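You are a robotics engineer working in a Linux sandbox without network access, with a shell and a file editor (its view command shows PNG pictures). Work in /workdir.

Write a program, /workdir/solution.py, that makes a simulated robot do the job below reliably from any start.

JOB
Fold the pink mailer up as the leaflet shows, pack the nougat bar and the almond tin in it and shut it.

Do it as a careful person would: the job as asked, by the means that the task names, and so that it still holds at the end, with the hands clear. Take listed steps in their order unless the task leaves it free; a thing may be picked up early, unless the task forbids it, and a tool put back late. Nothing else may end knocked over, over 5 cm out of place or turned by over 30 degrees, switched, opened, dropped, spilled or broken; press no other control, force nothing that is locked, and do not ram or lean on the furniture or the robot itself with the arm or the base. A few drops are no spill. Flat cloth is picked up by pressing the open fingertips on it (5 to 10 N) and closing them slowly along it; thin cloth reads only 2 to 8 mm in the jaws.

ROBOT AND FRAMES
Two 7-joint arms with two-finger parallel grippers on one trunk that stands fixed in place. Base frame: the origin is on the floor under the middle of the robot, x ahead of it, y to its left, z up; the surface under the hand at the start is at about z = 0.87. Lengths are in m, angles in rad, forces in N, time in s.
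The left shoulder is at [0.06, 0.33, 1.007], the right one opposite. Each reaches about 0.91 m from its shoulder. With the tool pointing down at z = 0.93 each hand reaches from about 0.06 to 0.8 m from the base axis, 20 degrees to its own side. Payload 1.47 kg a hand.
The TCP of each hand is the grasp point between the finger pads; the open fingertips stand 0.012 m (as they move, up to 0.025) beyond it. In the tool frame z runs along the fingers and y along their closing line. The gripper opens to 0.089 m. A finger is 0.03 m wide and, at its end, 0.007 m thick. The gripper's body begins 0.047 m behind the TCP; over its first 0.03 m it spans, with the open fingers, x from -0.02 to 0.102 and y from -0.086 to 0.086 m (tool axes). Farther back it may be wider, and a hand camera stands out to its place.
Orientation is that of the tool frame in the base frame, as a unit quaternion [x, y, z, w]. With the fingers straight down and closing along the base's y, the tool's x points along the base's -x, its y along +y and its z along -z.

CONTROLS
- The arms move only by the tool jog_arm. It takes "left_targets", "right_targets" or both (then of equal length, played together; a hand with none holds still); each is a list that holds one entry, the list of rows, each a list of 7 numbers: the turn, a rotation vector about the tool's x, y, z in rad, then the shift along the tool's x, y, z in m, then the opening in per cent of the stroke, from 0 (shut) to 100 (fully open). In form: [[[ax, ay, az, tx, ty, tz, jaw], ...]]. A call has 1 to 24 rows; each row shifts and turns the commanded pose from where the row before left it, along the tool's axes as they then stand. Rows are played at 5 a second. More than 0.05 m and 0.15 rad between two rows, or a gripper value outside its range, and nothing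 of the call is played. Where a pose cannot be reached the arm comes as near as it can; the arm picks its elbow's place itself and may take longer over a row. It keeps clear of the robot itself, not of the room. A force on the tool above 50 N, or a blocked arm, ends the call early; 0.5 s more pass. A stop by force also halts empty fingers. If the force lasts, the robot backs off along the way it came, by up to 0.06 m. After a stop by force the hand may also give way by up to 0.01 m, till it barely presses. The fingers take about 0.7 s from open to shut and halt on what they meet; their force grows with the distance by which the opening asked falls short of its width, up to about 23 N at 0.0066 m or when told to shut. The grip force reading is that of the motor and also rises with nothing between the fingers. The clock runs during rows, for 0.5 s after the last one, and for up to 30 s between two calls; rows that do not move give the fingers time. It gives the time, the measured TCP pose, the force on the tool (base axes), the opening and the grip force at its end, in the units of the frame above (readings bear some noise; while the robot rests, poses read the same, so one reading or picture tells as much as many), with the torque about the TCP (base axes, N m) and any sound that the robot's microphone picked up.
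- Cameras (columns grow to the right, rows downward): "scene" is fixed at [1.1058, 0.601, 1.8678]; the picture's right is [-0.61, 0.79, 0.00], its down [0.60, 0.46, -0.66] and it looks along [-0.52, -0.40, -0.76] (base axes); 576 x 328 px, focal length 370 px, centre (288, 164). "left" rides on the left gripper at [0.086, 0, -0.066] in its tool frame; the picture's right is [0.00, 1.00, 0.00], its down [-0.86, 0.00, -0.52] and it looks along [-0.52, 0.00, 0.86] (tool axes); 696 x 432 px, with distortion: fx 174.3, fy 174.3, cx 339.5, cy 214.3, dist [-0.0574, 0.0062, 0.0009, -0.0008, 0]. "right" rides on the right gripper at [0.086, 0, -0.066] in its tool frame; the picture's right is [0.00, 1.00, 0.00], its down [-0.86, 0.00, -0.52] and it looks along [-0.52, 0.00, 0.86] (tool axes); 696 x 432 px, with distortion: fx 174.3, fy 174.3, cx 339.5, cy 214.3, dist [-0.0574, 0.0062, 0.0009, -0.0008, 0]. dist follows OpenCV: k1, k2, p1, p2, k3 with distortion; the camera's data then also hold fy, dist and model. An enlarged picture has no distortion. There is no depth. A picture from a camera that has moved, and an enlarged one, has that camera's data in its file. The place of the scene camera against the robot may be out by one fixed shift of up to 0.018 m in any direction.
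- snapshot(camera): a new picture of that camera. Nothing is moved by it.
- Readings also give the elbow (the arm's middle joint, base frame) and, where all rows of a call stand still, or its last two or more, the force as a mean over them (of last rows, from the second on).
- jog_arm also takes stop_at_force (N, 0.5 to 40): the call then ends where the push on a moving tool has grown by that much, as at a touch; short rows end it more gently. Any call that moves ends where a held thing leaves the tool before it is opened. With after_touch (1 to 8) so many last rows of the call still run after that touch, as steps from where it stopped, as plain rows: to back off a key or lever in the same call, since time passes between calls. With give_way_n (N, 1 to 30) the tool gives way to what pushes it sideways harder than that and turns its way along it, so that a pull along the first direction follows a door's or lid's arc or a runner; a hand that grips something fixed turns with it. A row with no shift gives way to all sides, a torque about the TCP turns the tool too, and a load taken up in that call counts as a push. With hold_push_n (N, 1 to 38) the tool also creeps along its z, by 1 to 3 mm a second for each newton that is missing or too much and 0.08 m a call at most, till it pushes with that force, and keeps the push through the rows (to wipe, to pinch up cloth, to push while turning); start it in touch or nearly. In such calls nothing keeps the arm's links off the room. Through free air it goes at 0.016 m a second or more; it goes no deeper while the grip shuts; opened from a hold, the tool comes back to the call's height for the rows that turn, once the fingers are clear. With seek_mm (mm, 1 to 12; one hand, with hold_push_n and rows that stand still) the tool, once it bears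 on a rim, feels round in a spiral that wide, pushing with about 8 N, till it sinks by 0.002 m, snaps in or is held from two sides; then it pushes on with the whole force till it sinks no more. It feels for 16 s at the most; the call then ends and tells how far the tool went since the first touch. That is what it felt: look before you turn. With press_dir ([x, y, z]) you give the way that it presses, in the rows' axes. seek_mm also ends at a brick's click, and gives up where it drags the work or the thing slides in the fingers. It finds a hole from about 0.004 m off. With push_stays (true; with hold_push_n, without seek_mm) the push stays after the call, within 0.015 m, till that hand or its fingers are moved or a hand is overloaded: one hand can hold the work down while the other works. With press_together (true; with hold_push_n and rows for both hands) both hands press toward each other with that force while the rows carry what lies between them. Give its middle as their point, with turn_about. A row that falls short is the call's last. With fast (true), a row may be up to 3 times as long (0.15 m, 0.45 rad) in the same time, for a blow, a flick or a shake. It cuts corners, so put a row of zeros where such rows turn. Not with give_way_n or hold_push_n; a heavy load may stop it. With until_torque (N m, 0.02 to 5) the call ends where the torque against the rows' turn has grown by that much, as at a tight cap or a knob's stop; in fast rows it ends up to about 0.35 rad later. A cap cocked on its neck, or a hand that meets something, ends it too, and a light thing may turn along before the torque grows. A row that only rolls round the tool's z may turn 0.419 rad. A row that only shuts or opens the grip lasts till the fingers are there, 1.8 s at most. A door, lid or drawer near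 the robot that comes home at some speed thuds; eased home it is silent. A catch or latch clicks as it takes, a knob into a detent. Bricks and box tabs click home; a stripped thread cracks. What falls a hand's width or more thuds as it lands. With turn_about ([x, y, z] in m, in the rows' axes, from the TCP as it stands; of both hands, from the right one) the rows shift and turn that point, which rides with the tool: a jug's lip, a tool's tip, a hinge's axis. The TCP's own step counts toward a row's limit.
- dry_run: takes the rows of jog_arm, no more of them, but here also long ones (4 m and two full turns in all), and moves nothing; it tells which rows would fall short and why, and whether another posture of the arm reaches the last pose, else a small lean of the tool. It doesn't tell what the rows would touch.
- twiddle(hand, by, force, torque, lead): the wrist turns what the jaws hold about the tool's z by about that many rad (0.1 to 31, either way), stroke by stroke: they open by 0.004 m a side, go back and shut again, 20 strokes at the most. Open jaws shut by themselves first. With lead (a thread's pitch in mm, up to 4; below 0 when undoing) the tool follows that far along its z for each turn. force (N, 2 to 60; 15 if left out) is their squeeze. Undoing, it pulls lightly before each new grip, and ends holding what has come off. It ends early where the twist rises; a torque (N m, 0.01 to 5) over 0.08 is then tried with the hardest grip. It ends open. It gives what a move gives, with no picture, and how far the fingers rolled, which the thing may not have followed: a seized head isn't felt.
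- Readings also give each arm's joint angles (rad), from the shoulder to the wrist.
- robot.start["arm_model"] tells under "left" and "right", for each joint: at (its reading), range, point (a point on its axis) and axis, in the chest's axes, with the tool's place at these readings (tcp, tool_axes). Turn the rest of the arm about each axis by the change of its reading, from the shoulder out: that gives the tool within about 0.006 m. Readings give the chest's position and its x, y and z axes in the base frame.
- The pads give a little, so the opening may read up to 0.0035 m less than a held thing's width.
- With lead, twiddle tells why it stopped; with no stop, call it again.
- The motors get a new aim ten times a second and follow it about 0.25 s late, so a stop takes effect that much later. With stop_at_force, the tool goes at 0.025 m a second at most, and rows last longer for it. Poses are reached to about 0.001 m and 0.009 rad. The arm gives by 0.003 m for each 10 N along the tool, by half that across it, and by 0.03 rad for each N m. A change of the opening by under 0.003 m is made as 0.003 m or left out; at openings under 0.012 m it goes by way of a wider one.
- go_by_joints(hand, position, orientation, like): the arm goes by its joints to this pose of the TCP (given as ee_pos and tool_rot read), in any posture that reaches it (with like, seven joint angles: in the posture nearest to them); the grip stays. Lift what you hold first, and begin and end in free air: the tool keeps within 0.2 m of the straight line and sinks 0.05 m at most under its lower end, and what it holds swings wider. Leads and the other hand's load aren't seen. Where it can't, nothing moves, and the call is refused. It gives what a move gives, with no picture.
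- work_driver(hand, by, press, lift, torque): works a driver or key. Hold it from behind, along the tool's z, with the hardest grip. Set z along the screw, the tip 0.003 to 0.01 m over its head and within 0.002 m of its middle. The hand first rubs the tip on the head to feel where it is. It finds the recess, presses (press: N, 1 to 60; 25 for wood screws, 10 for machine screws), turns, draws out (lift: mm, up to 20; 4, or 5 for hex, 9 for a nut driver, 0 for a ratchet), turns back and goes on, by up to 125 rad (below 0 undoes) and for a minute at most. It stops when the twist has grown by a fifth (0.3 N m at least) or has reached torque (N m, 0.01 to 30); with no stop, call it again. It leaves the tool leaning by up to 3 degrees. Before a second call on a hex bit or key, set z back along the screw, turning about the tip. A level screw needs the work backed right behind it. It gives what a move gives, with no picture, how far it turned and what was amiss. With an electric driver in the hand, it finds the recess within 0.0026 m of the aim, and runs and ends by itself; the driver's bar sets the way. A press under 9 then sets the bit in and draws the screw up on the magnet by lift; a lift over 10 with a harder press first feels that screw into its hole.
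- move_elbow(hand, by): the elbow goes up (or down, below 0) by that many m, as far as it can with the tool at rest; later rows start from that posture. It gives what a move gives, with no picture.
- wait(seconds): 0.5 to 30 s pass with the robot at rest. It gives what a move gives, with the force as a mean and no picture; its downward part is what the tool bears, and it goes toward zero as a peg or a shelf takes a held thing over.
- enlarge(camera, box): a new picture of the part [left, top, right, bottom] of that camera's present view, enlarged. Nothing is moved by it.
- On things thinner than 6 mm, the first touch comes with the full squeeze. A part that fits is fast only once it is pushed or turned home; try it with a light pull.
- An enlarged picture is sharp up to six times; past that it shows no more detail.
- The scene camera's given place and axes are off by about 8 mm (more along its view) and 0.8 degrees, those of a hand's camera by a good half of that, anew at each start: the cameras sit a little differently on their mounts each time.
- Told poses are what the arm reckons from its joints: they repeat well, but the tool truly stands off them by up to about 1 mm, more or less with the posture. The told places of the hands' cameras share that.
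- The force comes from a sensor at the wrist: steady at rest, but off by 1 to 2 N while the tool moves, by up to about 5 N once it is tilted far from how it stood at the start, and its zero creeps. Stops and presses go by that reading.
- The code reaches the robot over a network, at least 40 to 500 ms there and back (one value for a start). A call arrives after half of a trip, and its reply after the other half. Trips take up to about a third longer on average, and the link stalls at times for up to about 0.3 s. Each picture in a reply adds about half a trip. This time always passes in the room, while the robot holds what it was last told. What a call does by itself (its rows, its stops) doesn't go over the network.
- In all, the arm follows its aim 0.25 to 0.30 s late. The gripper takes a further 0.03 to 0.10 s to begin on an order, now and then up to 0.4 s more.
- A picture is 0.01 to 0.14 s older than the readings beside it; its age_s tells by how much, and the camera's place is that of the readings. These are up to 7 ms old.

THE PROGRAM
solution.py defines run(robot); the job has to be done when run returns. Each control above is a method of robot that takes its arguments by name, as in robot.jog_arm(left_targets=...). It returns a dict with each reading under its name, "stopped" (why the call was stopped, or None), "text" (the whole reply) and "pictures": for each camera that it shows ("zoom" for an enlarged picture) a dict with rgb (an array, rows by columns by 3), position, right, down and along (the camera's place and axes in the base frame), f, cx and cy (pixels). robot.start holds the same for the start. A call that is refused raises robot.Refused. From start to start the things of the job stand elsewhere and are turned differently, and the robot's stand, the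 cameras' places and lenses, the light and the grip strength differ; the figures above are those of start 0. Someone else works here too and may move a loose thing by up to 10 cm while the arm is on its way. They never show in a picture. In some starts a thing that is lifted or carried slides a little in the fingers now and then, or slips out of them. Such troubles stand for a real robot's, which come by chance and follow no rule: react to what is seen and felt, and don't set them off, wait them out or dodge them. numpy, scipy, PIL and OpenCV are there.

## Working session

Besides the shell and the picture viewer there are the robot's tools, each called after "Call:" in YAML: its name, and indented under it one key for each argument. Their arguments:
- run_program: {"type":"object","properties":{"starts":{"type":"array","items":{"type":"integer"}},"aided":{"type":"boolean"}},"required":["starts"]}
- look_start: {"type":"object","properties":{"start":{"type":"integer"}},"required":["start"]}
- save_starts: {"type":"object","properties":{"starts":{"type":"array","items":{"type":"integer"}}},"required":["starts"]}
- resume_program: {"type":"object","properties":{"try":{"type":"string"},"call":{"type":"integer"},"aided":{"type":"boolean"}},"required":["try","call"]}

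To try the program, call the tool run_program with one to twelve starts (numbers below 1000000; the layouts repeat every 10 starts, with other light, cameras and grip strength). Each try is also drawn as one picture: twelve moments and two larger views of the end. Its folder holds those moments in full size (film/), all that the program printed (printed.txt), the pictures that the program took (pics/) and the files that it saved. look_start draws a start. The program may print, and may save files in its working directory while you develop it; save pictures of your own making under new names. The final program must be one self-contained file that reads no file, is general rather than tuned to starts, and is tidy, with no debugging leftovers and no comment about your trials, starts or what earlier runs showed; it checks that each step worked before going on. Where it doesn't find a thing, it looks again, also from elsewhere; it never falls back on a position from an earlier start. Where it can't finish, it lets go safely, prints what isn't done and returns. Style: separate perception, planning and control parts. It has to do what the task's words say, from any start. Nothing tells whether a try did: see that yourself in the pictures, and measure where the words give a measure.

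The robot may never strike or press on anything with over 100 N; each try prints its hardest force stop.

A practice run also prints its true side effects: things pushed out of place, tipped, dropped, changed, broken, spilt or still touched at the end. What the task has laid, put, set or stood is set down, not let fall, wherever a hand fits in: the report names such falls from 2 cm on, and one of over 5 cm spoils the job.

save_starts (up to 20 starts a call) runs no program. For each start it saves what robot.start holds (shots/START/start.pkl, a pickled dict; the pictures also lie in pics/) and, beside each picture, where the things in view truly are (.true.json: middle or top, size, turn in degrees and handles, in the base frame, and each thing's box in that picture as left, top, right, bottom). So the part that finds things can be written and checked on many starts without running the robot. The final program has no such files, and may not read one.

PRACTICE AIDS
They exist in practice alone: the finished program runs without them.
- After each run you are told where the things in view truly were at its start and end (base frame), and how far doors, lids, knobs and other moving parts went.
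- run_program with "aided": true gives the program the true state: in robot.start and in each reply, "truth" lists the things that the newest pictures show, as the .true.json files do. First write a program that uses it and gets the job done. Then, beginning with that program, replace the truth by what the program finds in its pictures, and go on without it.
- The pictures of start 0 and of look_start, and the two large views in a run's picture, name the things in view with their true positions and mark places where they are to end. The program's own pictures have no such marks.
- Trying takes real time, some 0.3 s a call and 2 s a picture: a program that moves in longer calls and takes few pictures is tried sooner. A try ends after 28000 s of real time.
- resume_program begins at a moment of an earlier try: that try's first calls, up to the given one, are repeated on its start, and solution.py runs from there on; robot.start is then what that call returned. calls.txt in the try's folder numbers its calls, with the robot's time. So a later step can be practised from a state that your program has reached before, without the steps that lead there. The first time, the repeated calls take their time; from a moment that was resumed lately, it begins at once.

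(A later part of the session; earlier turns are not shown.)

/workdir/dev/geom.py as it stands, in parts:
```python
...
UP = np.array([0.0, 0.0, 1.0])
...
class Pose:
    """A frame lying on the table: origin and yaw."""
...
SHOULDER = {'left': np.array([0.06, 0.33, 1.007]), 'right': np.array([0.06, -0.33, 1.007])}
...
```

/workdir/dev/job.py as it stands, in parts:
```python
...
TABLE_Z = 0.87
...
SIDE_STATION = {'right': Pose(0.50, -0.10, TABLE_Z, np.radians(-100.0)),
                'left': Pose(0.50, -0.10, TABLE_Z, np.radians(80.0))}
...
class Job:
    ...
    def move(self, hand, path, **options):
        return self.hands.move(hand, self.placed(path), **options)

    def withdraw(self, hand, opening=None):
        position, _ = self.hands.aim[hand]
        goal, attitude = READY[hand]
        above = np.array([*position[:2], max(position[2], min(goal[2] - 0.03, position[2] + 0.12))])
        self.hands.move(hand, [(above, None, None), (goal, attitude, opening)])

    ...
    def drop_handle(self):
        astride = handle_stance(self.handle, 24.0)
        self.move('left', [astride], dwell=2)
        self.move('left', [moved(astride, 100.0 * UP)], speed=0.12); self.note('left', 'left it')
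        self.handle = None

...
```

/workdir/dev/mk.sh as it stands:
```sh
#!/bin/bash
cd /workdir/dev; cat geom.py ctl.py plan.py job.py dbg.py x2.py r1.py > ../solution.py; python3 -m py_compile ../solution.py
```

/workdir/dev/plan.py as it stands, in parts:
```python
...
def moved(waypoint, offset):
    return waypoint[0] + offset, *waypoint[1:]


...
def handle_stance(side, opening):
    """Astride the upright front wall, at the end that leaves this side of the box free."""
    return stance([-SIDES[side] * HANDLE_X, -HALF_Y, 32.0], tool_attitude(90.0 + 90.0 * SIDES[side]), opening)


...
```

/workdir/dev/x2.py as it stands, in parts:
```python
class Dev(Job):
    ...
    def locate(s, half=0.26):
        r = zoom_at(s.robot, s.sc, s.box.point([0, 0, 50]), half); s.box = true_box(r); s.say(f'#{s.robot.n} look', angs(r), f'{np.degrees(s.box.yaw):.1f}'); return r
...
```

```bash
cd /workdir/dev; cat plan.py
```

```text
# ----------------------------------------------------------------------------------------
# Planning: where the fingers go. A waypoint is (TCP, attitude, opening); those planned
# here are in the blank's frame and in millimetres.
# ----------------------------------------------------------------------------------------

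ALONG, LIDWARD = np.array([1.0, 0.0, 0.0]), np.array([0.0, 1.0, 0.0])
WALLS = {'front': -1.0, 'back': 1.0}
TIP_CORNERS = np.array([(x * width, y * thick, -back) for x in (-1, 1) for y in (-1, 1)
                        for width, thick, back in ((16.0, 6.5, 0.0), (8.0, 13.5, 8.0))])


def stance(point, attitude, opening, finger=None):
    """The waypoint that has the middle between the fingertips at `point`; with `finger`, a
    direction, the tip of the pad on that side instead."""
    offset = np.array([0.0, 0.0, tip_length(opening)])
    if finger is not None:
        offset[1] = np.sign(attitude[:, 1] @ finger) * opening / 2.0
    return np.asarray(point, float) - attitude @ offset, attitude, opening


def against(point, normal, attitude):
    """The shut fingertips just touching a surface, their middle over `point`."""
    return stance(point - (TIP_CORNERS @ attitude.T @ normal).min() * normal, attitude, 0.0)


def moved(waypoint, offset):
    return waypoint[0] + offset, *waypoint[1:]


def on_panel(name, angles, flat_point):
    """Where a point of the flat blank lies once its panel is folded."""
    rot, shift = fold(angles)[name]
    return rot @ np.asarray(flat_point, float) + shift


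def behind(name, angles, flat_point, attitude, gap=0.0):
    """The shut fingertips `gap` off a point of a panel's outer face."""
    normal = -fold(angles)[name][0][:, 2]
    return against(on_panel(name, angles, [*flat_point, -gap]), normal, attitude)


def pushed_to(name, angles, tcp, attitude):
    """The angle to which shut fingertips at this pose have pushed a panel from behind."""
    panel = PANELS[name]
    rot, shift = fold(angles)[panel.parent]
    corners = (stance(np.zeros(3), attitude, 0.0)[0] * -1.0 + tcp + TIP_CORNERS @ attitude.T - shift) @ rot - panel.pivot
    out, up = corners @ panel.out, corners[:, 2]
    return np.degrees(np.max(np.arctan2(up, out) + np.arcsin(CARD / 2.0 / np.hypot(out, up))))


def steps(first, last, size):
    """Values from `first` (left out) to `last`, no more than `size` apart."""
    return np.linspace(first, last, int(np.ceil(abs(last - first) / size)) + 1)[1:]


def between(first, last, turn_by, part):
    return Pose(*(first.origin + (last.origin - first.origin) * part), first.yaw + turn_by * part)


# --- sliding the flat blank under a fingertip of each hand

DRAG_RADIUS = 135.0
MAX_SKEW = np.radians(60.0)


def reaching(hand, places):
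    """A tool attitude (base frame) that reaches all these places on the table."""
    offsets = np.array(places) - SHOULDER[hand]
    bearing = np.degrees(np.arctan2(offsets[:, 1].mean(), offsets[:, 0].mean()))
    lean = np.clip((np.linalg.norm(offsets[:, :2], axis=1).max() - 0.65) * 170.0, 0.0, 22.0)
    return tool_attitude(bearing, lean, bearing + 180.0)


def plan_stroke(blank, goal):
    """One stroke toward `goal`: the poses of the blank, and each hand's spot on it and attitude.
    The blank is first brought to the goal's place, where it has room, and turned there."""
    wanted = wrap(goal.yaw - blank.yaw)
    there = Pose(*goal.origin, blank.yaw)
    options = []
    for bearing in np.r_[-42.0:43.0:7.0, 138.0:223.0:7.0]:
        skew = wrap(blank.yaw + np.radians(bearing - 90.0))
        if abs(skew) > MAX_SKEW:
            continue
        spots = {'left': DRAG_RADIUS * heading(bearing), 'right': -DRAG_RADIUS * heading(bearing)}
        turn_by = np.clip(skew + wanted, -MAX_SKEW, MAX_SKEW) - skew
        poses = [blank, there] + [between(there, there, angle, 1.0) for angle in steps(0.0, turn_by, 0.2)]
        places = {hand: [pose.point(spots[hand]) for pose in poses] for hand in HANDS}
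        strain = max(np.linalg.norm((place - SHOULDER[hand])[:2]) for hand in HANDS for place in places[hand])
        cost = abs(wanted - turn_by) + 0.1 * abs(skew) + 30.0 * max(0.0, strain - 0.72)
        options.append((cost, poses, spots, {hand: reaching(hand, places[hand]) for hand in HANDS}))
    return min(options, key=lambda option: option[0])[1:]


def drag_stance(blank, spot, attitude, height):
    """The waypoint (base frame) with the shut fingertips `height` over a spot of the blank."""
    tcp, _, opening = against(blank.point(spot + (CARD + height) * UP) / MM, UP, attitude)
    return tcp * MM, attitude, opening


# --- the long walls: each is pried off the table by the free edge of its last panel

WORK_X = -32.0
FREE_EDGE = {'front': ('front', -LID_Y), 'back': ('tuck', TUCK_TIP)}


def floor_stance(wall):
    """Holding the floor down, out of the way of this wall."""
    away = -90.0 * WALLS[wall]
    return against(np.array([WORK_X, -15.0 * WALLS[wall], CARD]), UP, tool_attitude(away, 20.0, away))


def lid_stance():
    """Holding the flat lid down while the tuck flap is pried up."""
    return against(np.array([WORK_X, 160.0, CARD]), UP, tool_attitude(-120.0, 25.0, -65.0))


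def from_wall(wall, lean):
    return tool_attitude(180.0, lean, 90.0 * WALLS[wall])


def pry_stance(wall, angle, gap=0.0):
    """The face of one pad on the free edge, whose panel is raised by `angle`."""
    name, edge = FREE_EDGE[wall]
    point = on_panel(name, {name: angle}, [WORK_X, edge + gap * WALLS[wall], 0.0])
    return stance(point, from_wall(wall, 5.0), 50.0, WALLS[wall] * LIDWARD)


def scoop_stance(wall, angle, overlap):
    """One pad as a ramp under the free edge, `overlap` in from it."""
    point = on_panel(wall, {wall: angle}, [WORK_X, FREE_EDGE[wall][1] - overlap * WALLS[wall], 0.0])
    point[2] = max(point[2], 6.0)
    return stance(point, from_wall(wall, 38.0), 44.0, WALLS[wall] * LIDWARD)


def wall_stance(wall, angle, radius, lean=48.0, gap=0.0):
    """The shut fingertips behind a long wall, `radius` from its crease."""
    return behind(wall, {wall: angle}, (WORK_X, WALLS[wall] * (HALF_Y + radius)), from_wall(wall, lean), gap)


# --- the front wall as a handle

HANDLE_X = 52.0


def handle_stance(side, opening):
    """Astride the upright front wall, at the end that leaves this side of the box free."""
    return stance([-SIDES[side] * HANDLE_X, -HALF_Y, 32.0], tool_attitude(90.0 + 90.0 * SIDES[side]), opening)


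def tilted(waypoint, side, angle):
    """A waypoint that rides with the blank as this side is raised about the far side's edge."""
    pivot, rot = -SIDES[side] * SIDE_TIP * ALONG, turn(-SIDES[side] * LIDWARD, np.radians(angle))
    return pivot + rot @ (waypoint[0] - pivot), rot @ waypoint[1], waypoint[2]


# --- ears and side walls


def from_side(side, lean, azimuth=0.0):
    """A tool that comes from this side of the box, its camera to the front; `azimuth` swings it
    toward the lid."""
    toward = azimuth if side == 'right' else 180.0 - azimuth
    return tool_attitude(toward - 90.0 * SIDES[side], lean, toward)


def ear_stance(side, wall, walls, angle, gap=0.0):
    name = f'{side} {wall} ear'
    lean = np.interp(angle, (40.0, 140.0), (60.0, 25.0))
    azimuth = np.interp(angle, (0.0, 100.0), (15.0, -12.0)) * WALLS[wall]
    point = SIDES[side] * (EAR_X + 39.0), WALLS[wall] * (HALF_Y + 30.0)
    return behind(name, {**walls, name: angle}, point, from_side(side, lean, azimuth), gap)


def chain_stance(side, angle):
    """The shut fingertips under the whole side piece, which is raised by `angle`."""
    name = side + ' outer'
    return behind(name, {name: angle}, (SIDES[side] * (HALF_X + 112.0), -32.0), from_side(side, np.interp(angle, (30, 90), (55, 40))))


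def roll_stance(side, x, z, lean, opening):
    """Astride the side wall, with the tip of the inner pad at (x, z)."""
    return stance([SIDES[side] * x, 0.0, z], from_side(side, lean), opening, -SIDES[side] * ALONG)


ROLL_X, RIM = 84.85, 65.5
ROLL_OVER = ((98.0, 108.0, 35.0, 20.0), (84.0, 107.0, 30.0, 35.0), (70.0, 101.0, 26.0, 48.0), (58.0, 91.0, 22.0, 56.0),
             (50.0, 79.0, 18.0, 56.0), (46.0, 67.0, 15.0, 54.0))
ROLL_IN = ((46.0, 56.0, 12.0, 48.0), (50.0, 44.0, 8.0, 42.0), (58.0, 33.0, 4.0, 33.0), (68.0, 26.0, 0.0, 22.0))


def nudge_stance(side, lean_of_lid):
    """Behind a lid wing, as if the lid stood on an upright back wall and leant back by so much."""
    return behind(side + ' wing', {'back': 90.0, 'lid': -lean_of_lid}, (SIDES[side] * 116.0, 185.0), from_side(side, 55.0, 15.0))


def astride_roll(side, height, opening):
    return stance([SIDES[side] * ROLL_X, 0.0, height], from_side(side, 0.0), opening)


def roll_top_stance(side):
    return stance([SIDES[side] * (ROLL_X - 1.0), 0.0, RIM], from_side(side, 0.0), 0.0)
```

```bash
cd /workdir/dev; cat job.py dbg.py x2.py r1.py
```

```text
# ----------------------------------------------------------------------------------------
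# The job
# ----------------------------------------------------------------------------------------

TABLE_Z = 0.87
WALL_STATION = Pose(0.50, -0.14, TABLE_Z, np.radians(-172.0))
SIDE_STATION = {'right': Pose(0.50, -0.10, TABLE_Z, np.radians(-100.0)),
                'left': Pose(0.50, -0.10, TABLE_Z, np.radians(80.0))}
READY = {'left': (np.array([0.33, 0.10, 1.19]), tool_attitude(0)), 'right': (np.array([0.40, -0.45, 1.15]), tool_attitude(0))}
OTHER = {'left': 'right', 'right': 'left'}
WALL_HAND = {'front': 'left', 'back': 'right'}


class Job:
    def __init__(self, robot):
        self.robot = robot
        self.hands = Hands(robot)
        self.box = None
        self.handle = None

    def placed(self, path, box=None):
        box = box or self.box
        return [(box.point(tcp), box.axes @ attitude, opening) for tcp, attitude, opening in path]

    def move(self, hand, path, **options):
        return self.hands.move(hand, self.placed(path), **options)

    def withdraw(self, hand, opening=None):
        position, _ = self.hands.aim[hand]
        goal, attitude = READY[hand]
        above = np.array([*position[:2], max(position[2], min(goal[2] - 0.03, position[2] + 0.12))])
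        self.hands.move(hand, [(above, None, None), (goal, attitude, opening)])

    def slide_blank(self, goal):
        for _ in range(6):
            self.locate()
            if np.linalg.norm(self.box.origin - goal.origin) < 0.02 and abs(wrap(self.box.yaw - goal.yaw)) < 0.15:
                return
            poses, spots, attitudes = plan_stroke(self.box, goal)

            def both(*stages):
                return {hand: [drag_stance(pose, spots[hand], attitudes[hand], height) for pose, height in stages]
                        for hand in HANDS}

            self.hands.move_together(both((poses[0], 100.0), (poses[0], 8.0)))
            self.hands.move_together(both((poses[0], -3.5)), speed=0.03, dwell=1); self.note('left', 'on'); self.note('right', 'on')
            self.hands.move_together(both(*[(pose, -3.5) for pose in poses[1:]]), speed=0.15, dwell=1); self.note('left', 'slid'); self.note('right', 'slid')
            self.hands.move_together(both((poses[-1], 100.0)))
            self.box = poses[-1]; self.say('thought', self.box.origin * 1000, np.degrees(self.box.yaw))

    def hold_down(self, hand, contact):
        self.move(hand, [moved(contact, 90.0 * UP), moved(contact, 8.0 * UP)])
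        self.move(hand, [moved(contact, -5.0 * UP)], stop_at_force=5)
        self.hands.push(hand, [(None, None, None)], -UP, 32.0, dwell=6, push_stays=True); self.note(hand, 'press')

    def pry(self, wall):
        hand, start, side = WALL_HAND[wall], pry_stance(wall, 0.0, 8.0), WALLS[wall] * LIDWARD
        self.move(hand, [moved(start, 80.0 * UP), moved(start, 8.0 * UP)])
        self.move(hand, [moved(start, -6.0 * UP)], stop_at_force=4)
        inward = self.box.axes @ -side
        self.hands.push(hand, [self.hands.shifted(hand, -0.5 * UP)], inward, 14.0, dwell=11); self.note(hand, 'edge', side)
        slip = self.hands.aim[hand][0] - self.box.point(pry_stance(wall, 0.0)[0])
        arc = self.placed([pry_stance(wall, angle) for angle in steps(0.0, 38.0, 2.0)])
        self.hands.push(hand, [moved(waypoint, slip) for waypoint in arc], inward, 14.0, dwell=4); self.note(hand, 'lifted', side)
        self.hands.ease_off(hand, -25.0 * inward); self.note(hand, 'let', side)

    def local_pose(self, hand):
        position, attitude = self.hands.pose(hand)
        return self.box.local(position), self.box.axes.T @ attitude

    def overfold_wall(self, wall, begin, end):
        hand, aim = WALL_HAND[wall], end
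        self.move(hand, [wall_stance(wall, angle, 46.0) for angle in steps(begin, end, 6.0)], speed=0.06, dwell=4); self.note(hand, 'over')
        for _ in range(3):
            missing = end - pushed_to(wall, {}, *self.local_pose(hand)); self.say('   missing', missing)
            if missing < 1.0:
                break
            aim = min(aim + 1.3 * missing, end + 22.0)
            self.move(hand, [wall_stance(wall, aim, 46.0)], speed=0.02, dwell=4); self.note(hand, 'more')
        self.hands.rest(6.0); self.note(hand, 'held'); self.note(OTHER[hand], 'holder'); self.pic()
        self.move(hand, [wall_stance(wall, angle, 46.0) for angle in steps(aim, 66.0, 8.0)], speed=0.08); self.note(hand, 'back')
        self.hands.move(hand, [self.hands.shifted(hand, self.box.axes @ (40.0 * WALLS[wall] * LIDWARD) + 40.0 * UP)])
        self.hands.ease_off(OTHER[hand], 90.0 * UP); self.note(hand, 'free')

    def raise_front_wall(self):
        side = -LIDWARD
        self.hold_down('right', floor_stance('front'))
        self.pry('front')
        self.locate()
        outside = scoop_stance('front', 0.0, -12.0)
        self.move('left', [moved(outside, 35.0 * UP), outside], speed=0.1)
        path = [scoop_stance('front', 0.0, 3.0)] + [scoop_stance('front', angle, 20.0) for angle in steps(10.0, 70.0, 15.0)]
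        self.move('left', path, speed=0.05, dwell=14); self.note('left', 'scooped', side)
        self.hands.move('left', [self.hands.shifted('left', self.box.axes @ (35.0 * side) + 25.0 * UP)], speed=0.08); self.note('left', 'out', side)
        under = wall_stance('front', 28.0, 50.0)
        self.move('left', [moved(under, 35.0 * side + 30.0 * UP), moved(under, 35.0 * side)], speed=0.08, dwell=1)
        self.move('left', [under], speed=0.06); self.note('left', 'under')
        self.overfold_wall('front', 28.0, 147.0)

    def raise_back_wall(self):
        side = LIDWARD
        self.hold_down('left', lid_stance())
        self.pry('back')
        self.hands.ease_off('left', 90.0 * UP)
        self.hold_down('left', floor_stance('back'))
        self.locate()
        outside = scoop_stance('back', 0.0, -12.0)
        self.move('right', [moved(outside, 35.0 * UP), outside], speed=0.1)
        path = [scoop_stance('back', 0.0, 3.0)] + [scoop_stance('back', angle, 22.0) for angle in steps(0.0, 55.0, 5.0)]
        self.move('right', path, speed=0.08, dwell=8); self.note('right', 'scooped', side); self.pic(0.3, (0, 100, 80))
        self.hands.move('right', [self.hands.shifted('right', self.box.axes @ (110.0 * side) + 10.0 * UP)], speed=0.08); self.note('right', 'out', side)
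        under = wall_stance('back', 14.0, 200.0)
        self.move('right', [moved(under, 60.0 * side + 60.0 * UP), moved(under, 60.0 * side)], speed=0.12, dwell=1)
        self.move('right', [under], speed=0.08); self.note('right', 'under')
        self.move('right', [wall_stance('back', angle, 200.0) for angle in steps(14.0, 90.0, 6.0)], speed=0.1); self.note('right', 'arc')
        self.move('right', [wall_stance('back', 92.0, 46.0)], speed=0.1, dwell=1); self.note('right', 'low')
        self.overfold_wall('back', 92.0, 152.0)

    def take_handle(self, side):
        astride = handle_stance(side, 30.0)
        self.move('left', [moved(astride, 90.0 * UP)])
        self.move('left', [astride], speed=0.08)
        self.move('left', [handle_stance(side, opening) for opening in (22.0, 14.0, 8.0, 0.0)], dwell=2); self.note('left', 'handle')
        self.handle = side

    def drop_handle(self):
        astride = handle_stance(self.handle, 24.0)
        self.move('left', [astride], dwell=2)
        self.move('left', [moved(astride, 100.0 * UP)], speed=0.12); self.note('left', 'left it')
        self.handle = None

    def carry(self, goal):
        held = handle_stance(self.handle, 0.0)
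        bearing = np.arctan2(*(goal.origin - SHOULDER['left'])[1::-1])
        camera = twist_of(self.box.axes @ held[1])
        turn_by = wrap(camera + goal.yaw - self.box.yaw - bearing) - wrap(camera - bearing)
        path = [self.placed([moved(held, 3.0 * UP)], between(self.box, goal, turn_by, part))[0] for part in np.linspace(0.0, 1.0, 13)]
        self.box = goal
        self.hands.move('left', path + self.placed([held]), speed=0.12, spin=0.7, dwell=1); self.note('left', 'carried')

    def present(self, side):
        """Brings this side of the box round to the right hand, and holds the box by its other end."""
        if self.handle is None:
            self.take_handle(OTHER[side] if abs(wrap(self.box.yaw - SIDE_STATION[side].yaw)) > 2.0 else side)
        self.carry(SIDE_STATION[side])
        if self.handle != side:
            self.drop_handle()
            self.withdraw('left')
            self.locate()
            self.take_handle(side)

    def fold_ears(self, side):
        walls = {'front': 90.0, 'back': 84.0}
        for wall in ('back', 'front'):
            start = ear_stance(side, wall, walls, 0.0, 48.0)
            outside = moved(start, 40.0 * SIDES[side] * ALONG)
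            self.move('right', [moved(outside, 70.0 * UP), outside, start], speed=0.15)
            self.move('right', [ear_stance(side, wall, walls, angle) for angle in steps(-10.0, 162.0, 10.0)], speed=0.06, dwell=2); self.note('right', 'ear')
            self.hands.rest(6.0)
            self.move('right', [ear_stance(side, wall, walls, angle) for angle in steps(162.0, 75.0, 10.0)], speed=0.08); self.note('right', 'off')
            self.hands.move('right', [self.hands.shifted('right', self.box.axes @ [60.0 * SIDES[side], 0.0, 60.0])])

    def right_back_wall(self, side):
        start = nudge_stance(side, 75.0)
        outside = moved(start, 60.0 * SIDES[side] * ALONG)
        self.move('right', [moved(outside, -90.0 * LIDWARD + 20.0 * UP), outside, start], speed=0.12)
        self.move('right', [nudge_stance(side, lean) for lean in steps(75.0, 14.0, 10.0)], speed=0.08, dwell=6); self.note('right', 'nudged')
        self.move('right', [nudge_stance(side, lean) for lean in steps(14.0, 50.0, 10.0)], speed=0.06)
        self.hands.move('right', [self.hands.shifted('right', self.box.axes @ [70.0 * SIDES[side], 0.0, 0.0])]); self.note('right', 'off')

    def roll_side(self, side):
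        held = handle_stance(side, 0.0)
        self.move('left', [tilted(held, side, 7.5)], speed=0.06)
        under = chain_stance(side, 14.5)
        outside = moved(under, 45.0 * SIDES[side] * ALONG)
        self.move('right', [moved(outside, 90.0 * UP), outside], dwell=1)
        self.move('right', [under], speed=0.06); self.note('right', 'under'); self.pic(0.25)
        self.move('left', [moved(held, -3.0 * UP)], speed=0.05, dwell=2); self.note('left', 'down')
        self.move('right', [chain_stance(side, angle) for angle in steps(14.5, 90.0, 8.0)], speed=0.08); self.note('right', 'raised')
        self.move('right', [roll_stance(side, *entry) for entry in ROLL_OVER], speed=0.04, dwell=4); self.note('right', 'over')
        self.hands.brush('right', self.placed([roll_stance(side, *entry) for entry in ROLL_IN]), speed=0.03, dwell=2); self.note('right', 'in')
        self.hands.brush('right', self.placed([astride_roll(side, 22.0, 15.0)]), speed=0.03, dwell=1)
        self.move('right', [astride_roll(side, 22.0, 0.0)], dwell=4); self.note('right', 'squeeze')
        self.hands.push('right', [(None, None, None)], -UP, 30.0, dwell=8); self.note('right', 'dragged')
        self.hands.move('right', [(None, None, 30.0)], dwell=4); self.note('right', 'opened')
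        self.hands.ease_off('right', 20.0 * UP)
        top = roll_top_stance(side)
        self.move('right', [astride_roll(side, 85.0, 30.0), moved(top, 20.0 * UP)], speed=0.1, dwell=3)
        self.move('right', [moved(top, 4.0 * UP)], speed=0.05); self.note('right', 'above')
        self.hands.push('right', [(None, None, None)], -UP, 28.0, dwell=14); self.note('right', 'pressed')
        self.hands.ease_off('right', 40.0 * UP)
        self.move('left', [held], dwell=1); self.note('right', 'locked')

import pickle, os
np.set_printoptions(precision=1, suppress=True, linewidth=160)
SHORT = {'front wall': 'front', 'back wall': 'back', 'lid': 'lid', 'tuck flap': 'tuck'}
for _s in SIDES:
    SHORT.update({f'{_s} front ear': f'{_s} front ear', f'{_s} back ear': f'{_s} back ear', f'{_s} outer wall': f'{_s} outer', f'{_s} wall top': f'{_s} top', f'{_s} inner wall': f'{_s} inner', f'{_s} lid wing': f'{_s} wing'})
def abbr(n): return n if ' ' not in n else ''.join(w[0] for w in n.split()).upper()
def true_angles(r):
    return {SHORT[t['name'][12:]]: t['now'] for t in r.get('truth', []) if t['name'][12:] in SHORT}
def true_thing(r, name):
    return next((t for t in r.get('truth', []) if t['name'] == name), None)
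def true_box(r):
    m = true_thing(r, 'pink mailer')
    a = np.radians(m['yaw']); c = np.array(m['centre'][:2])
    ang = true_angles(r); F = fold(ang); A = [np.zeros(2)]; B = [c]
    for t in r['truth']:
        n = SHORT.get(t['name'][12:])
        if n and PANELS[n].parent == 'floor':
            A.append(PANELS[n].pivot[:2] * MM); B.append(np.array(t['pivot'][:2]))
    A = np.array(A); B = np.array(B); ac = A - A.mean(0); bc = B - B.mean(0)
    w = 0.003
    a = np.arctan2((ac[:, 0] * bc[:, 1] - ac[:, 1] * bc[:, 0]).sum() + w * np.sin(a), (ac * bc).sum() + w * np.cos(a))
    o = B.mean(0) - turn(UP, a)[:2, :2] @ A.mean(0)
    return Pose(o[0], o[1], 0.87, a)
def angs(r):
    m = true_thing(r, 'pink mailer')
    return ' '.join(f'{abbr(k)}={v:.0f}' for k, v in sorted(true_angles(r).items()) if abs(v) > 0.7) + (f" box={m['centre']},{m['yaw']:.0f},{m.get('tilt')}" if m else '')
def zoom_at(robot, c, P, half):
    d = np.array(P) - c['position']; z = d @ c['along']
    u = c['f'] * (d @ c['right']) / z + c['cx']; v = c['f'] * (d @ c['down']) / z + c['cy']
    w = c['f'] * half / z; hh = w * 328 / 576
    return robot.enlarge(camera='scene', box=[int(max(0, u - w)), int(max(0, v - hh)), int(min(576, u + w)), int(min(328, v + hh))])
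class Spy:
    """wraps the robot: logs odd replies, counts calls"""
    def __init__(s, robot):
        s._r = robot; s.start = robot.start; s.Refused = robot.Refused; s.n = 0
        s.log = open('log.txt', 'w')
    def __getattr__(s, name):
        def call(**kw):
            r = getattr(s._r, name)(**kw); s.n += 1
            known = ('time_s', 'left_', 'right_', 'chest', 'right joints', 'left joints')
            odd = [l for l in r['text'].split('\n') if not l.startswith(known) and 'changed by as much' not in l and 'times; it' not in l and l != 'taken' and not l.startswith('stops so far') and 'left the tool' not in l]
            if odd: s.say(f'  !! #{s.n} {name}', ' | '.join(odd)[:330])
            return r
        return call
    def say(s, *a):
        print(*a, file=s.log, flush=True)

class Dev(Job):
    def __init__(s, robot):
        super().__init__(Spy(robot)); s.say = s.robot.say
        st = pickle.load(open('/workdir/shots/%d/start.pkl' % START_NO, 'rb')); s.sc = st['pictures']['scene']
        s.box = true_box(robot.start)
    def locate(s, half=0.26):
        r = zoom_at(s.robot, s.sc, s.box.point([0, 0, 50]), half); s.box = true_box(r); s.say(f'#{s.robot.n} look', angs(r), f'{np.degrees(s.box.yaw):.1f}'); return r
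    def pic(s, half=0.2, at=(0, 0, 50)):
        r = zoom_at(s.robot, s.sc, s.box.point(at), half); s.say(f'#{s.robot.n} pic', s.changes(r))
    def note(s, hand, tag, finger=None):
        h = s.hands; p, R = h.pose(hand); o = h.opening(hand); off = np.array([0, 0, tip_length(o)])
        if finger is not None: off[1] = np.sign(R[:, 1] @ s.box.axes @ finger) * o / 2
        lag = (p - h.aim[hand][0]) @ s.box.axes / MM
        s.say(f"#{s.robot.n} {tag:7s} {hand[0]} p={s.box.local(p + R @ off * MM)} d={lag} F={h.force(hand) @ s.box.axes} op={o:.1f} {s.changes(h.reading)}")
    def changes(s, r):
        now = dict(x.split('=') for x in angs(r).replace(', ', ',').split()); old = s.__dict__.setdefault('seen', {})
        for k in true_angles(r): now.setdefault(abbr(k), '0')
        out = ' '.join(f'{k}={v}' for k, v in now.items() if old.get(k, '0') != v); old.update(now); return out
    def park_bar(s):
        t = true_thing(s.robot.start, 'nougat bar'); p = np.array(t['centre']); p[2] = 0.87 + 0.004 + tip_length(36) * MM
        o = p - SHOULDER['right']; b = np.arctan2(o[1], o[0]); R = tool_attitude(np.degrees(b + wrap(2 * (np.radians(t['yaw']) - b)) / 2))
        h = s.hands
        h.move('right', [(p + 0.1 * UP, R, 60), (p, R, 60)], dwell=1)
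        h.move('right', [(None, None, 32)], dwell=3); s.note('right', 'bar')
        q = np.array([0.64, -0.54, p[2] + 0.001]); Q = tool_attitude(-20)
        h.move('right', [(p + 0.05 * UP, None, None), (q + 0.05 * UP, Q, None), (q + 0.01 * UP, Q, None)])
        h.move('right', [(q, Q, None)], speed=0.03, dwell=1); h.move('right', [(None, None, 55)], dwell=2)
        h.move('right', [h.shifted('right', [0, 0, 120])]); s.note('right', 'up')
START_NO = 5
def run(robot):
    e = Dev(robot); h = e.hands; h.jaw.update(left=0, right=0); e.box = SIDE_STATION['right']; e.handle = 'right'
    h.aim['left'] = e.placed([handle_stance('right', 0.0)])[0][:2]
    try:
        e.withdraw('right'); e.present('left')
        e.fold_ears('left'); e.right_back_wall('left'); e.roll_side('left'); e.pic()
        e.withdraw('right'); e.present('right'); e.roll_side('right'); e.withdraw('right'); e.pic()
    except Trouble as t: e.say('TROUBLE', t); e.pic(0.4)
```

```bash
cd /workdir/dev; cat chk.py chk2.py t1.py; ls ../runs; d=$(ls -d ../runs/*|tail -1); cat $d/log.txt | cut -c1-200 | head -40
```

```text
"""offline clearance checks"""
import pickle, sys
exec(open('/workdir/dev/geom.py').read())
np.set_printoptions(precision=2, suppress=True, linewidth=170)
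def panel_points(name, step=3.0):
    o = PANELS[name].outline; pts = []
    for a, b in zip(o, np.roll(o, -1, 0)):
        n = max(1, int(np.linalg.norm(b - a) / 1.5)); pts += [a + (b - a) * t / n for t in range(n)]
    X, Y = np.meshgrid(np.arange(o[:, 0].min(), o[:, 0].max(), step), np.arange(o[:, 1].min(), o[:, 1].max(), step))
    c = o.astype(np.float32)
    pts += [p for p in np.c_[X.ravel(), Y.ravel()] if cv2.pointPolygonTest(c, (float(p[0]), float(p[1])), False) > 0]
    return np.c_[np.array(pts), np.full(len(pts), CARD / 2)]
PP = {n: panel_points(n) for n in PANELS}
def sd_box(P, lo, hi):
    lo = np.array(lo, float); hi = np.array(hi, float)
    q = np.abs(P - (lo + hi) / 2) - (hi - lo) / 2
def sd_seg(P, a, b, r):
    a = np.array(a, float); d = np.array(b, float) - a
    t = np.clip((P - a) @ d / (d @ d), 0, 1)
    return np.linalg.norm(P - a - t[:, None] * d, axis=1) - r
def sd_link(P, a, b, r, w):
    d2 = sd_seg(P[:, 1:], a, b, r); dx = np.abs(P[:, 0]) - w
    return np.hypot(np.maximum(d2, 0), np.maximum(dx, 0)) + np.minimum(np.maximum(d2, dx), 0)
def grip_sd(P, o):
    """P in tool frame mm (TCP origin); dict part -> distances"""
    P = P.copy(); P[:, 1] = np.abs(P[:, 1]); e = tip_length(o); h = o / 2
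    ph = np.arcsin((h - 9) / 55) + np.radians(9.4 + 17.7)
    I = (h + 11, e - 46); O = (h + 26, e - 61); C = (35 + 52 * np.sin(ph), -91 + 52 * np.cos(ph))
    return {'pad': sd_box(P, [-16, h, e - 40], [16, h + 6.5, e]), 'fing': sd_box(P, [-8, h + 6, e - 44], [8, h + 13.5, e - 8]),
            'link': np.min([sd_link(P, I, O, 6, 8), sd_link(P, I, (20, -76), 6, 14), sd_link(P, O, C, 5, 6), sd_link(P, C, (35, -91), 5, 6)], 0),
            'body': np.min([sd_box(P, [-25, -52, -100], [25, 52, -47.5]), sd_box(P, [-34, -50, -150], [34, 50, -100]), sd_box(P, [-45, -15, -115], [-25, 15, -80]),
                            sd_seg(P, [0, 0, -150], [0, 0, -260], 41)], 0),
            'cam': np.minimum(sd_box(P, [68, -14, -98], [102, 14, -58]), sd_seg(P, [85, 0, -90], [38, 0, -145], 6))}
TX, TY = np.meshgrid(np.arange(-450, 450, 6.), np.arange(-450, 450, 6.)); TABLE = np.c_[TX.ravel(), TY.ravel(), np.full(TX.size, -CARD / 2)]
def clearance(tcp, R, o, angles, skip=(), limit=15):
    """tcp mm and R in the box frame -> list of (distance, part, panel)"""
    F = fold(angles); out = []
    for n in list(PANELS) + ['table']:
        P = TABLE if n == 'table' else PP[n] @ F[n][0].T + F[n][1]
        L = (P - tcp) @ R
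        L = L[(np.abs(L[:, 0] - 25) < 110) & (np.abs(L[:, 1]) < 120) & (L[:, 2] < 60)]
        if not len(L): continue
        for part, d in grip_sd(L, o).items():
            m = d.min() - CARD / 2
            if m < limit and (part, n) not in skip: out.append((round(float(m), 1), part, n))
    return sorted(out)
START = pickle.load(open('/workdir/shots/0/start.pkl', 'rb'))
ARMS = {h: ArmModel(START, h) for h in ('left', 'right')}
if __name__ == '__main__':
    for h, p in (('left', [0.48, -0.16, 0.9]), ('right', [0.48, -0.16, 0.9])):
        for cam in range(0, 360, 45):
            print(h, cam, ARMS[h].posture(np.array(p), tool_attitude(cam)))
exec(open('/workdir/dev/chk.py').read().split("if __name__")[0]); exec(open('/workdir/dev/plan.py').read())
G = np.array(np.meshgrid(np.arange(-48, 106, 4.), np.arange(-92, 93, 4.), np.arange(-262, 28, 4.))).reshape(3, -1).T
def shell(o):
    d = np.min(list(grip_sd(G, o).values()), 0); return G[(d < 0) & (d > -4)]
def hand_gap(a, b):
    P = (shell(a[2]) @ a[1].T + a[0] - b[0]) @ b[1]
    return round(float(np.min(list(grip_sd(P, b[2]).values()))), 1)
def show(tag, w, angles, other=None, skip=(), limit=12):
    c = clearance(w[0], w[1], w[2], angles, skip, limit)
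    print(tag, w[0].round(0), ' '.join(f"{d}:{p}/{''.join(x[0] for x in n.split()) if ' ' in n else n}" for d, p, n in c[:6]), '' if other is None else f'hands {hand_gap(w, other)}')
exec(open('/workdir/dev/chk2.py').read())
H=handle_stance('left',2.7); W={'front':90,'back':86}
for lid in (-25,-42):
  A={**W,'lid':lid,'right back ear':-40,'right front ear':-15}
  for w in WALLS:
    s=ear_stance('right',w,W,0,48)
    for tag,p in (('hi',moved(s,40*ALONG+70*UP)),('out',moved(s,40*ALONG)),('start',s)): show(f'{lid} {w} {tag}',p,A,H)
  for a in (0,40,80,120,160): show(f'back{a}',ear_stance('right','back',W,a),{**A,'right back ear':a},H,skip=[('pad','right back ear'),('fing','right back ear')])
001_start0
003_start0
004_start0
005_start0
006_start0
007_start7
008_start7
009_start7
010_start7
011_start5
012_start5
013_start5
014_start5
015_start5
016_start5
017_start5
018_start5
019_start5
020_start5
021_start5
022_start5
023_start5
024_start5
025_start5
026_start5
#4 carried l p=[-52.3 -56.3  31.6] d=[-0.3  0.1 -0.2] F=[-0.3  0.2  0.2] op=2.8 back=80 front=90 LBE=-28 LFE=-12 lid=-33 RBE=89 RFE=95 box=[0.5,-0.099,0.872],80,0
  !! #6 jog_arm left hand out of reach, approached as far as the arm can: row 3 (row 3: the arm is stretched; short by 0.018 m and 0.0 rad)
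TROUBLE a pose was out of reach
#7 pic front=87 box=[0.5,-0.099,0.871],80,0
```

View /workdir/start0/pics/000_scene.png

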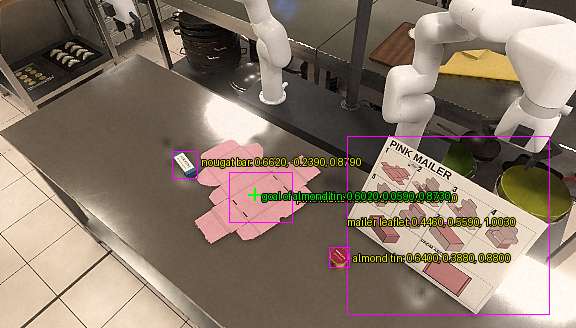

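```bash
cd /workdir; ls runs/001_start0 runs/001_start0/pics runs/023_start5 runs/023_start5/pics pics | head -80; cat runs/023_start5/log.txt | cut -c1-220; cat dev/rect.py
```

```text
pics:

runs/001_start0:
calls.txt
film
film.png
pics
printed.txt
solution.py

runs/001_start0/pics:
000_left.json
000_left.png
000_right.json
000_right.png
000_scene.json
000_scene.png
001_zoom.json
001_zoom.png
002_zoom.json
002_zoom.png
003_zoom.json
003_zoom.png
004_zoom.json
004_zoom.png
005_zoom.json
005_zoom.png
006_zoom.json
006_zoom.png
007_zoom.json
007_zoom.png

runs/023_start5:
calls.txt
film
film.png
log.txt
pics
printed.txt
solution.py

runs/023_start5/pics:
176_zoom.json
176_zoom.png
#3 z65     r p=[83.   0.6 66.9] d=[-0.6  0.5  1.9] F=[-0.1 -1.3  3.9] M=[ 3 -2  1] op=0.0 back=83 front=89 LBE=-28 LFE=-12 lid=-33 RFE=90 RI=102 RO=90 RT=77 box=[0.502, -0.1, 0.872],-100,0
#4 z63     r p=[83.   0.7 66.5] d=[-0.6  0.6  3.5] F=[-0.2 -2.3  7.2] M=[-2  0  2] op=0.0 back=83 front=89 LBE=-28 LFE=-12 lid=-33 RFE=90 RI=100 RO=90 RT=79 box=[0.502, -0.1, 0.872],-100,0
  !! #5 jog_arm heard: click, click
#5 z61     r p=[83.   0.7 66.4] d=[-0.6  0.6  5.4] F=[-0.  -3.1  9.5] M=[-4  0  3] op=0.0 back=88 front=89 LBE=-28 LFE=-12 lid=-33 RFE=90 RI=99 RO=90 RT=80 box=[0.502, -0.1, 0.872],-100,0
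#6 z59     r p=[83.   0.8 66.2] d=[-0.7  0.7  7.2] F=[-0.1 -4.3 13.2] M=[-8  2  1] op=0.0 back=88 front=89 LBE=-28 LFE=-12 lid=-33 RFE=90 RI=99 RO=90 RT=80 box=[0.502, -0.1, 0.872],-100,0
#7 z57     r p=[83.   0.8 66.2] d=[-0.5  0.6  9.2] F=[-0.8 -3.2 16.6] M=[-10   3  -1] op=0.0 back=88 front=89 LBE=-28 LFE=-12 lid=-33 RFE=90 RI=99 RO=90 RT=80 box=[0.502, -0.1, 0.872],-100,0
#8 z55     r p=[82.6  0.9 65.7] d=[-1.   0.7 10.7] F=[-0.5 -6.2 19.8] M=[-18   3   2] op=0.0 back=88 front=89 LBE=-28 LFE=-12 lid=-33 RFE=90 RI=95 RO=90 RT=85 box=[0.502, -0.1, 0.872],-100,0
#9 z53     r p=[82.6  0.7 65.2] d=[-0.9  0.5 12.2] F=[-0.6 -5.3 23. ] M=[-19   1   3] op=0.0 back=88 front=89 LBE=-28 LFE=-12 lid=-33 RFE=90 RI=90 RO=90 RT=90 box=[0.502, -0.1, 0.872],-100,0
time_s: 301.7
left_ee_pos: [0.4546, -0.0393, 0.9261]
left_tool_rot: [0.765, 0.644, 0.003, 0.004]
left_ft_force: [0.6, -1.3, -0.5]
left_mean force: [0.69, -1.34, -0.75]
left_moment: [-0.07, -0.15, 0.04]
left_opening: 0.0028
left_finger_force: 25.6
left_joint angles: [0.4, 0.284, 0.393, 1.827, -0.131, 1.047, 2.244]
left_elbow: [0.1711, 0.2609, 1.275]
right_ee_pos: [0.4862, -0.1814, 0.9597]
right_tool_rot: [0.083, 0.997, -0.002, 0.003]
right_ft_force: [-5.1, 1.5, 23.1]
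right_mean force: [-5.08, 1.52, 22.97]
right_moment: [0.04, 0.19, 0.03]
right_opening: 0.0
right_finger_force: 22.3
right_joint angles: [1.689, 1.127, -1.881, 2.032, 1.037, 1.62, 2.88]
right_elbow: [0.0789, -0.0681, 1.147]
right joints allow a turn about the tool's z of: [0.175, -6.283]
chest position: [-0.0005, -0.0003, 1.0069]
chest axes: [[1.0, 0.0, 0.0004], [0.0, 1.0, -0.0001], [-0.0004, 0.0001, 1.0]]
['stopped', 'text', 'time_s', 'left_ee_pos', 'left_tool_rot', 'left_ft_force', 'left_mean force', 'left_moment', 'left_opening', 'left_finger_force', 'left_joint angles', 'left_elbow', 'right_ee_pos', 'right_tool_rot', '
#10 held    r p=[82.6  0.8 65.2] d=[-1.   0.6 12.2] F=[-0.6 -5.1 22.9] M=[-16   0   3] op=0.0 back=88 front=89 LBE=-28 LFE=-12 lid=-33 RFE=90 RI=89 RO=90 RT=91 box=[0.502, -0.1, 0.872],-100,0
#12 up      r p=[84.   0.3 99.7] d=[ 0.3  0.3 -0.3] F=[-0.  -0.5  0.2] M=[ 6 -2  0] op=0.0 back=88 front=89 LBE=-28 LFE=-12 lid=-33 RFE=90 RI=89 RO=90 RT=90 box=[0.502, -0.1, 0.872],-100,0
#13 pic back=88 front=89 LBE=-28 LFE=-12 lid=-33 RFE=90 RI=89 RO=90 RT=90 box=[0.502, -0.1, 0.872],-100,0
import json, numpy as np, cv2
from PIL import Image
def load(f):
    c=json.load(open(f+'.json')); c['rgb']=np.array(Image.open(f+'.png').convert('RGB')); return c
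def proj(c,P):
    d=np.asarray(P,float)-np.array(c['position'])
    x=d@np.array(c['right']); y=d@np.array(c['down']); z=d@np.array(c['along'])
    x=x/z;y=y/z
    if 'dist' in c:
        k1,k2,p1,p2,k3=c['dist']; r2=x*x+y*y; f=1+k1*r2+k2*r2*r2
        x,y=x*f+2*p1*x*y+p2*(r2+2*x*x), y*f+p1*(r2+2*y*y)+2*p2*x*y
    return np.stack([c['f']*x+c['cx'],c['f']*y+c['cy']],-1)
def rect(c,o,a,xr,yr,z,res):
    X,Y=np.meshgrid(np.arange(xr[0],xr[1],res),np.arange(yr[1],yr[0],-res))
    P=np.stack([o[0]+X*np.cos(a)-Y*np.sin(a),o[1]+X*np.sin(a)+Y*np.cos(a),X*0+z],-1)
    uv=(proj(c,P)-0.5).astype(np.float32)
    return cv2.remap(c['rgb'],uv[...,0],uv[...,1],cv2.INTER_CUBIC)
```

```bash
cd /workdir; python3 -c "
from PIL import Image
ims=[Image.open(f'runs/001_start0/pics/00{i}_zoom.png') for i in range(1,8)]
print([i.size for i in ims])
W=sum(i.size[0] for i in ims[:3]); 
o=Image.new('RGB',(1500,1000))
for k,i in enumerate(ims[:6]):
    i=i.copy(); i.thumbnail((500,500)); o.paste(i,((k%3)*500,(k//3)*500))
o.save('/tmp/m.png')"
```

```text
[(576, 328), (576, 328), (576, 328), (576, 328), (576, 328), (576, 328), (576, 328)]
```

View /tmp/m.png

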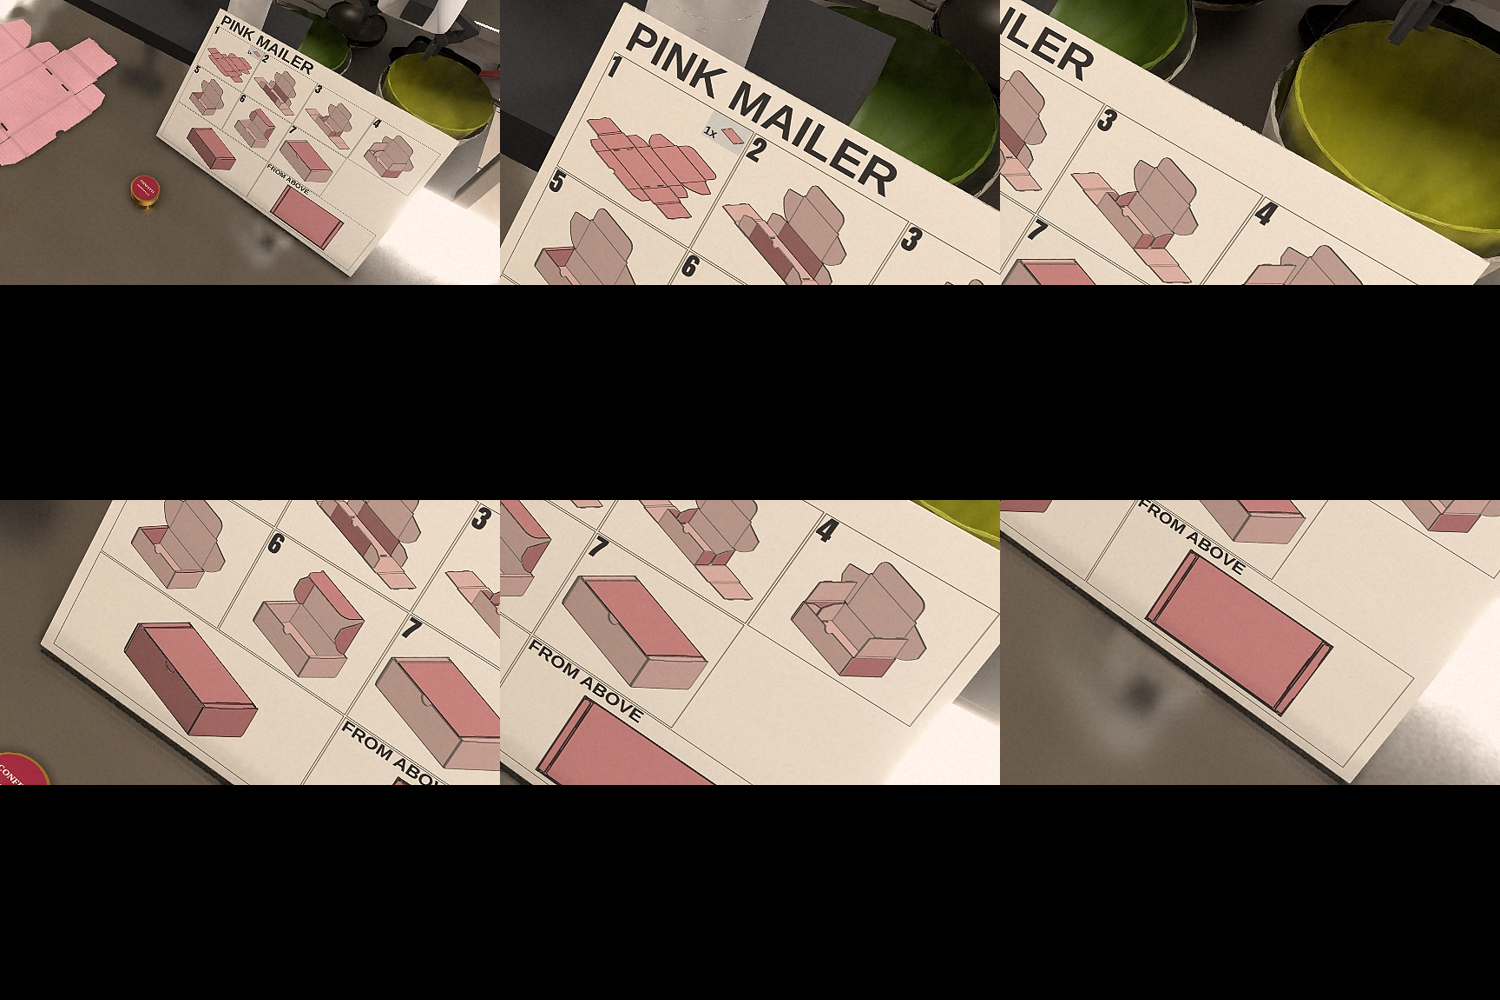

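View /workdir/runs/023_start5/pics/176_zoom.png

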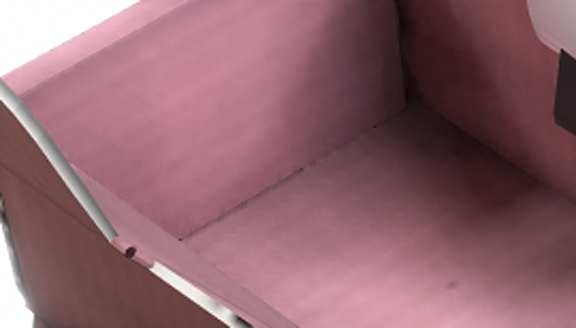

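```bash
cd /workdir/dev; python3 - <<'E'
import re
s=open('job.py').read()
s=s.replace("""        above = np.array([*position[:2], max(position[2], min(goal[2] - 0.03, position[2] + 0.12))])
""","""        ceiling = np.interp(np.linalg.norm((position - SHOULDER[hand])[:2]), (0.55, 0.70), (1.15, 1.02))
        above = np.array([*position[:2], max(position[2], min(ceiling, position[2] + 0.12))])
""")
s=s.replace("""            self.drop_handle()
            self.withdraw('left')
            self.locate()
""","""            self.drop_handle()
            self.move('left', [moved(handle_stance(side, 30.0), 100.0 * UP)])
            self.locate()
""")
s=s.replace("""{'right': Pose(0.50, -0.10, TABLE_Z, np.radians(-100.0)),
                'left': Pose(0.50, -0.10, TABLE_Z, np.radians(80.0))}""","""{'right': Pose(0.49, -0.10, TABLE_Z, np.radians(-100.0)),
                'left': Pose(0.47, -0.10, TABLE_Z, np.radians(80.0))}""")
open('job.py','w').write(s)
s=open('r1.py').read()
s=s.replace("e.box = SIDE_STATION['right']","e.box = Pose(0.50, -0.10, TABLE_Z, np.radians(-100.0))")
open('r1.py','w').write(s)
E
./mk.sh
```

```text
(no output)
```

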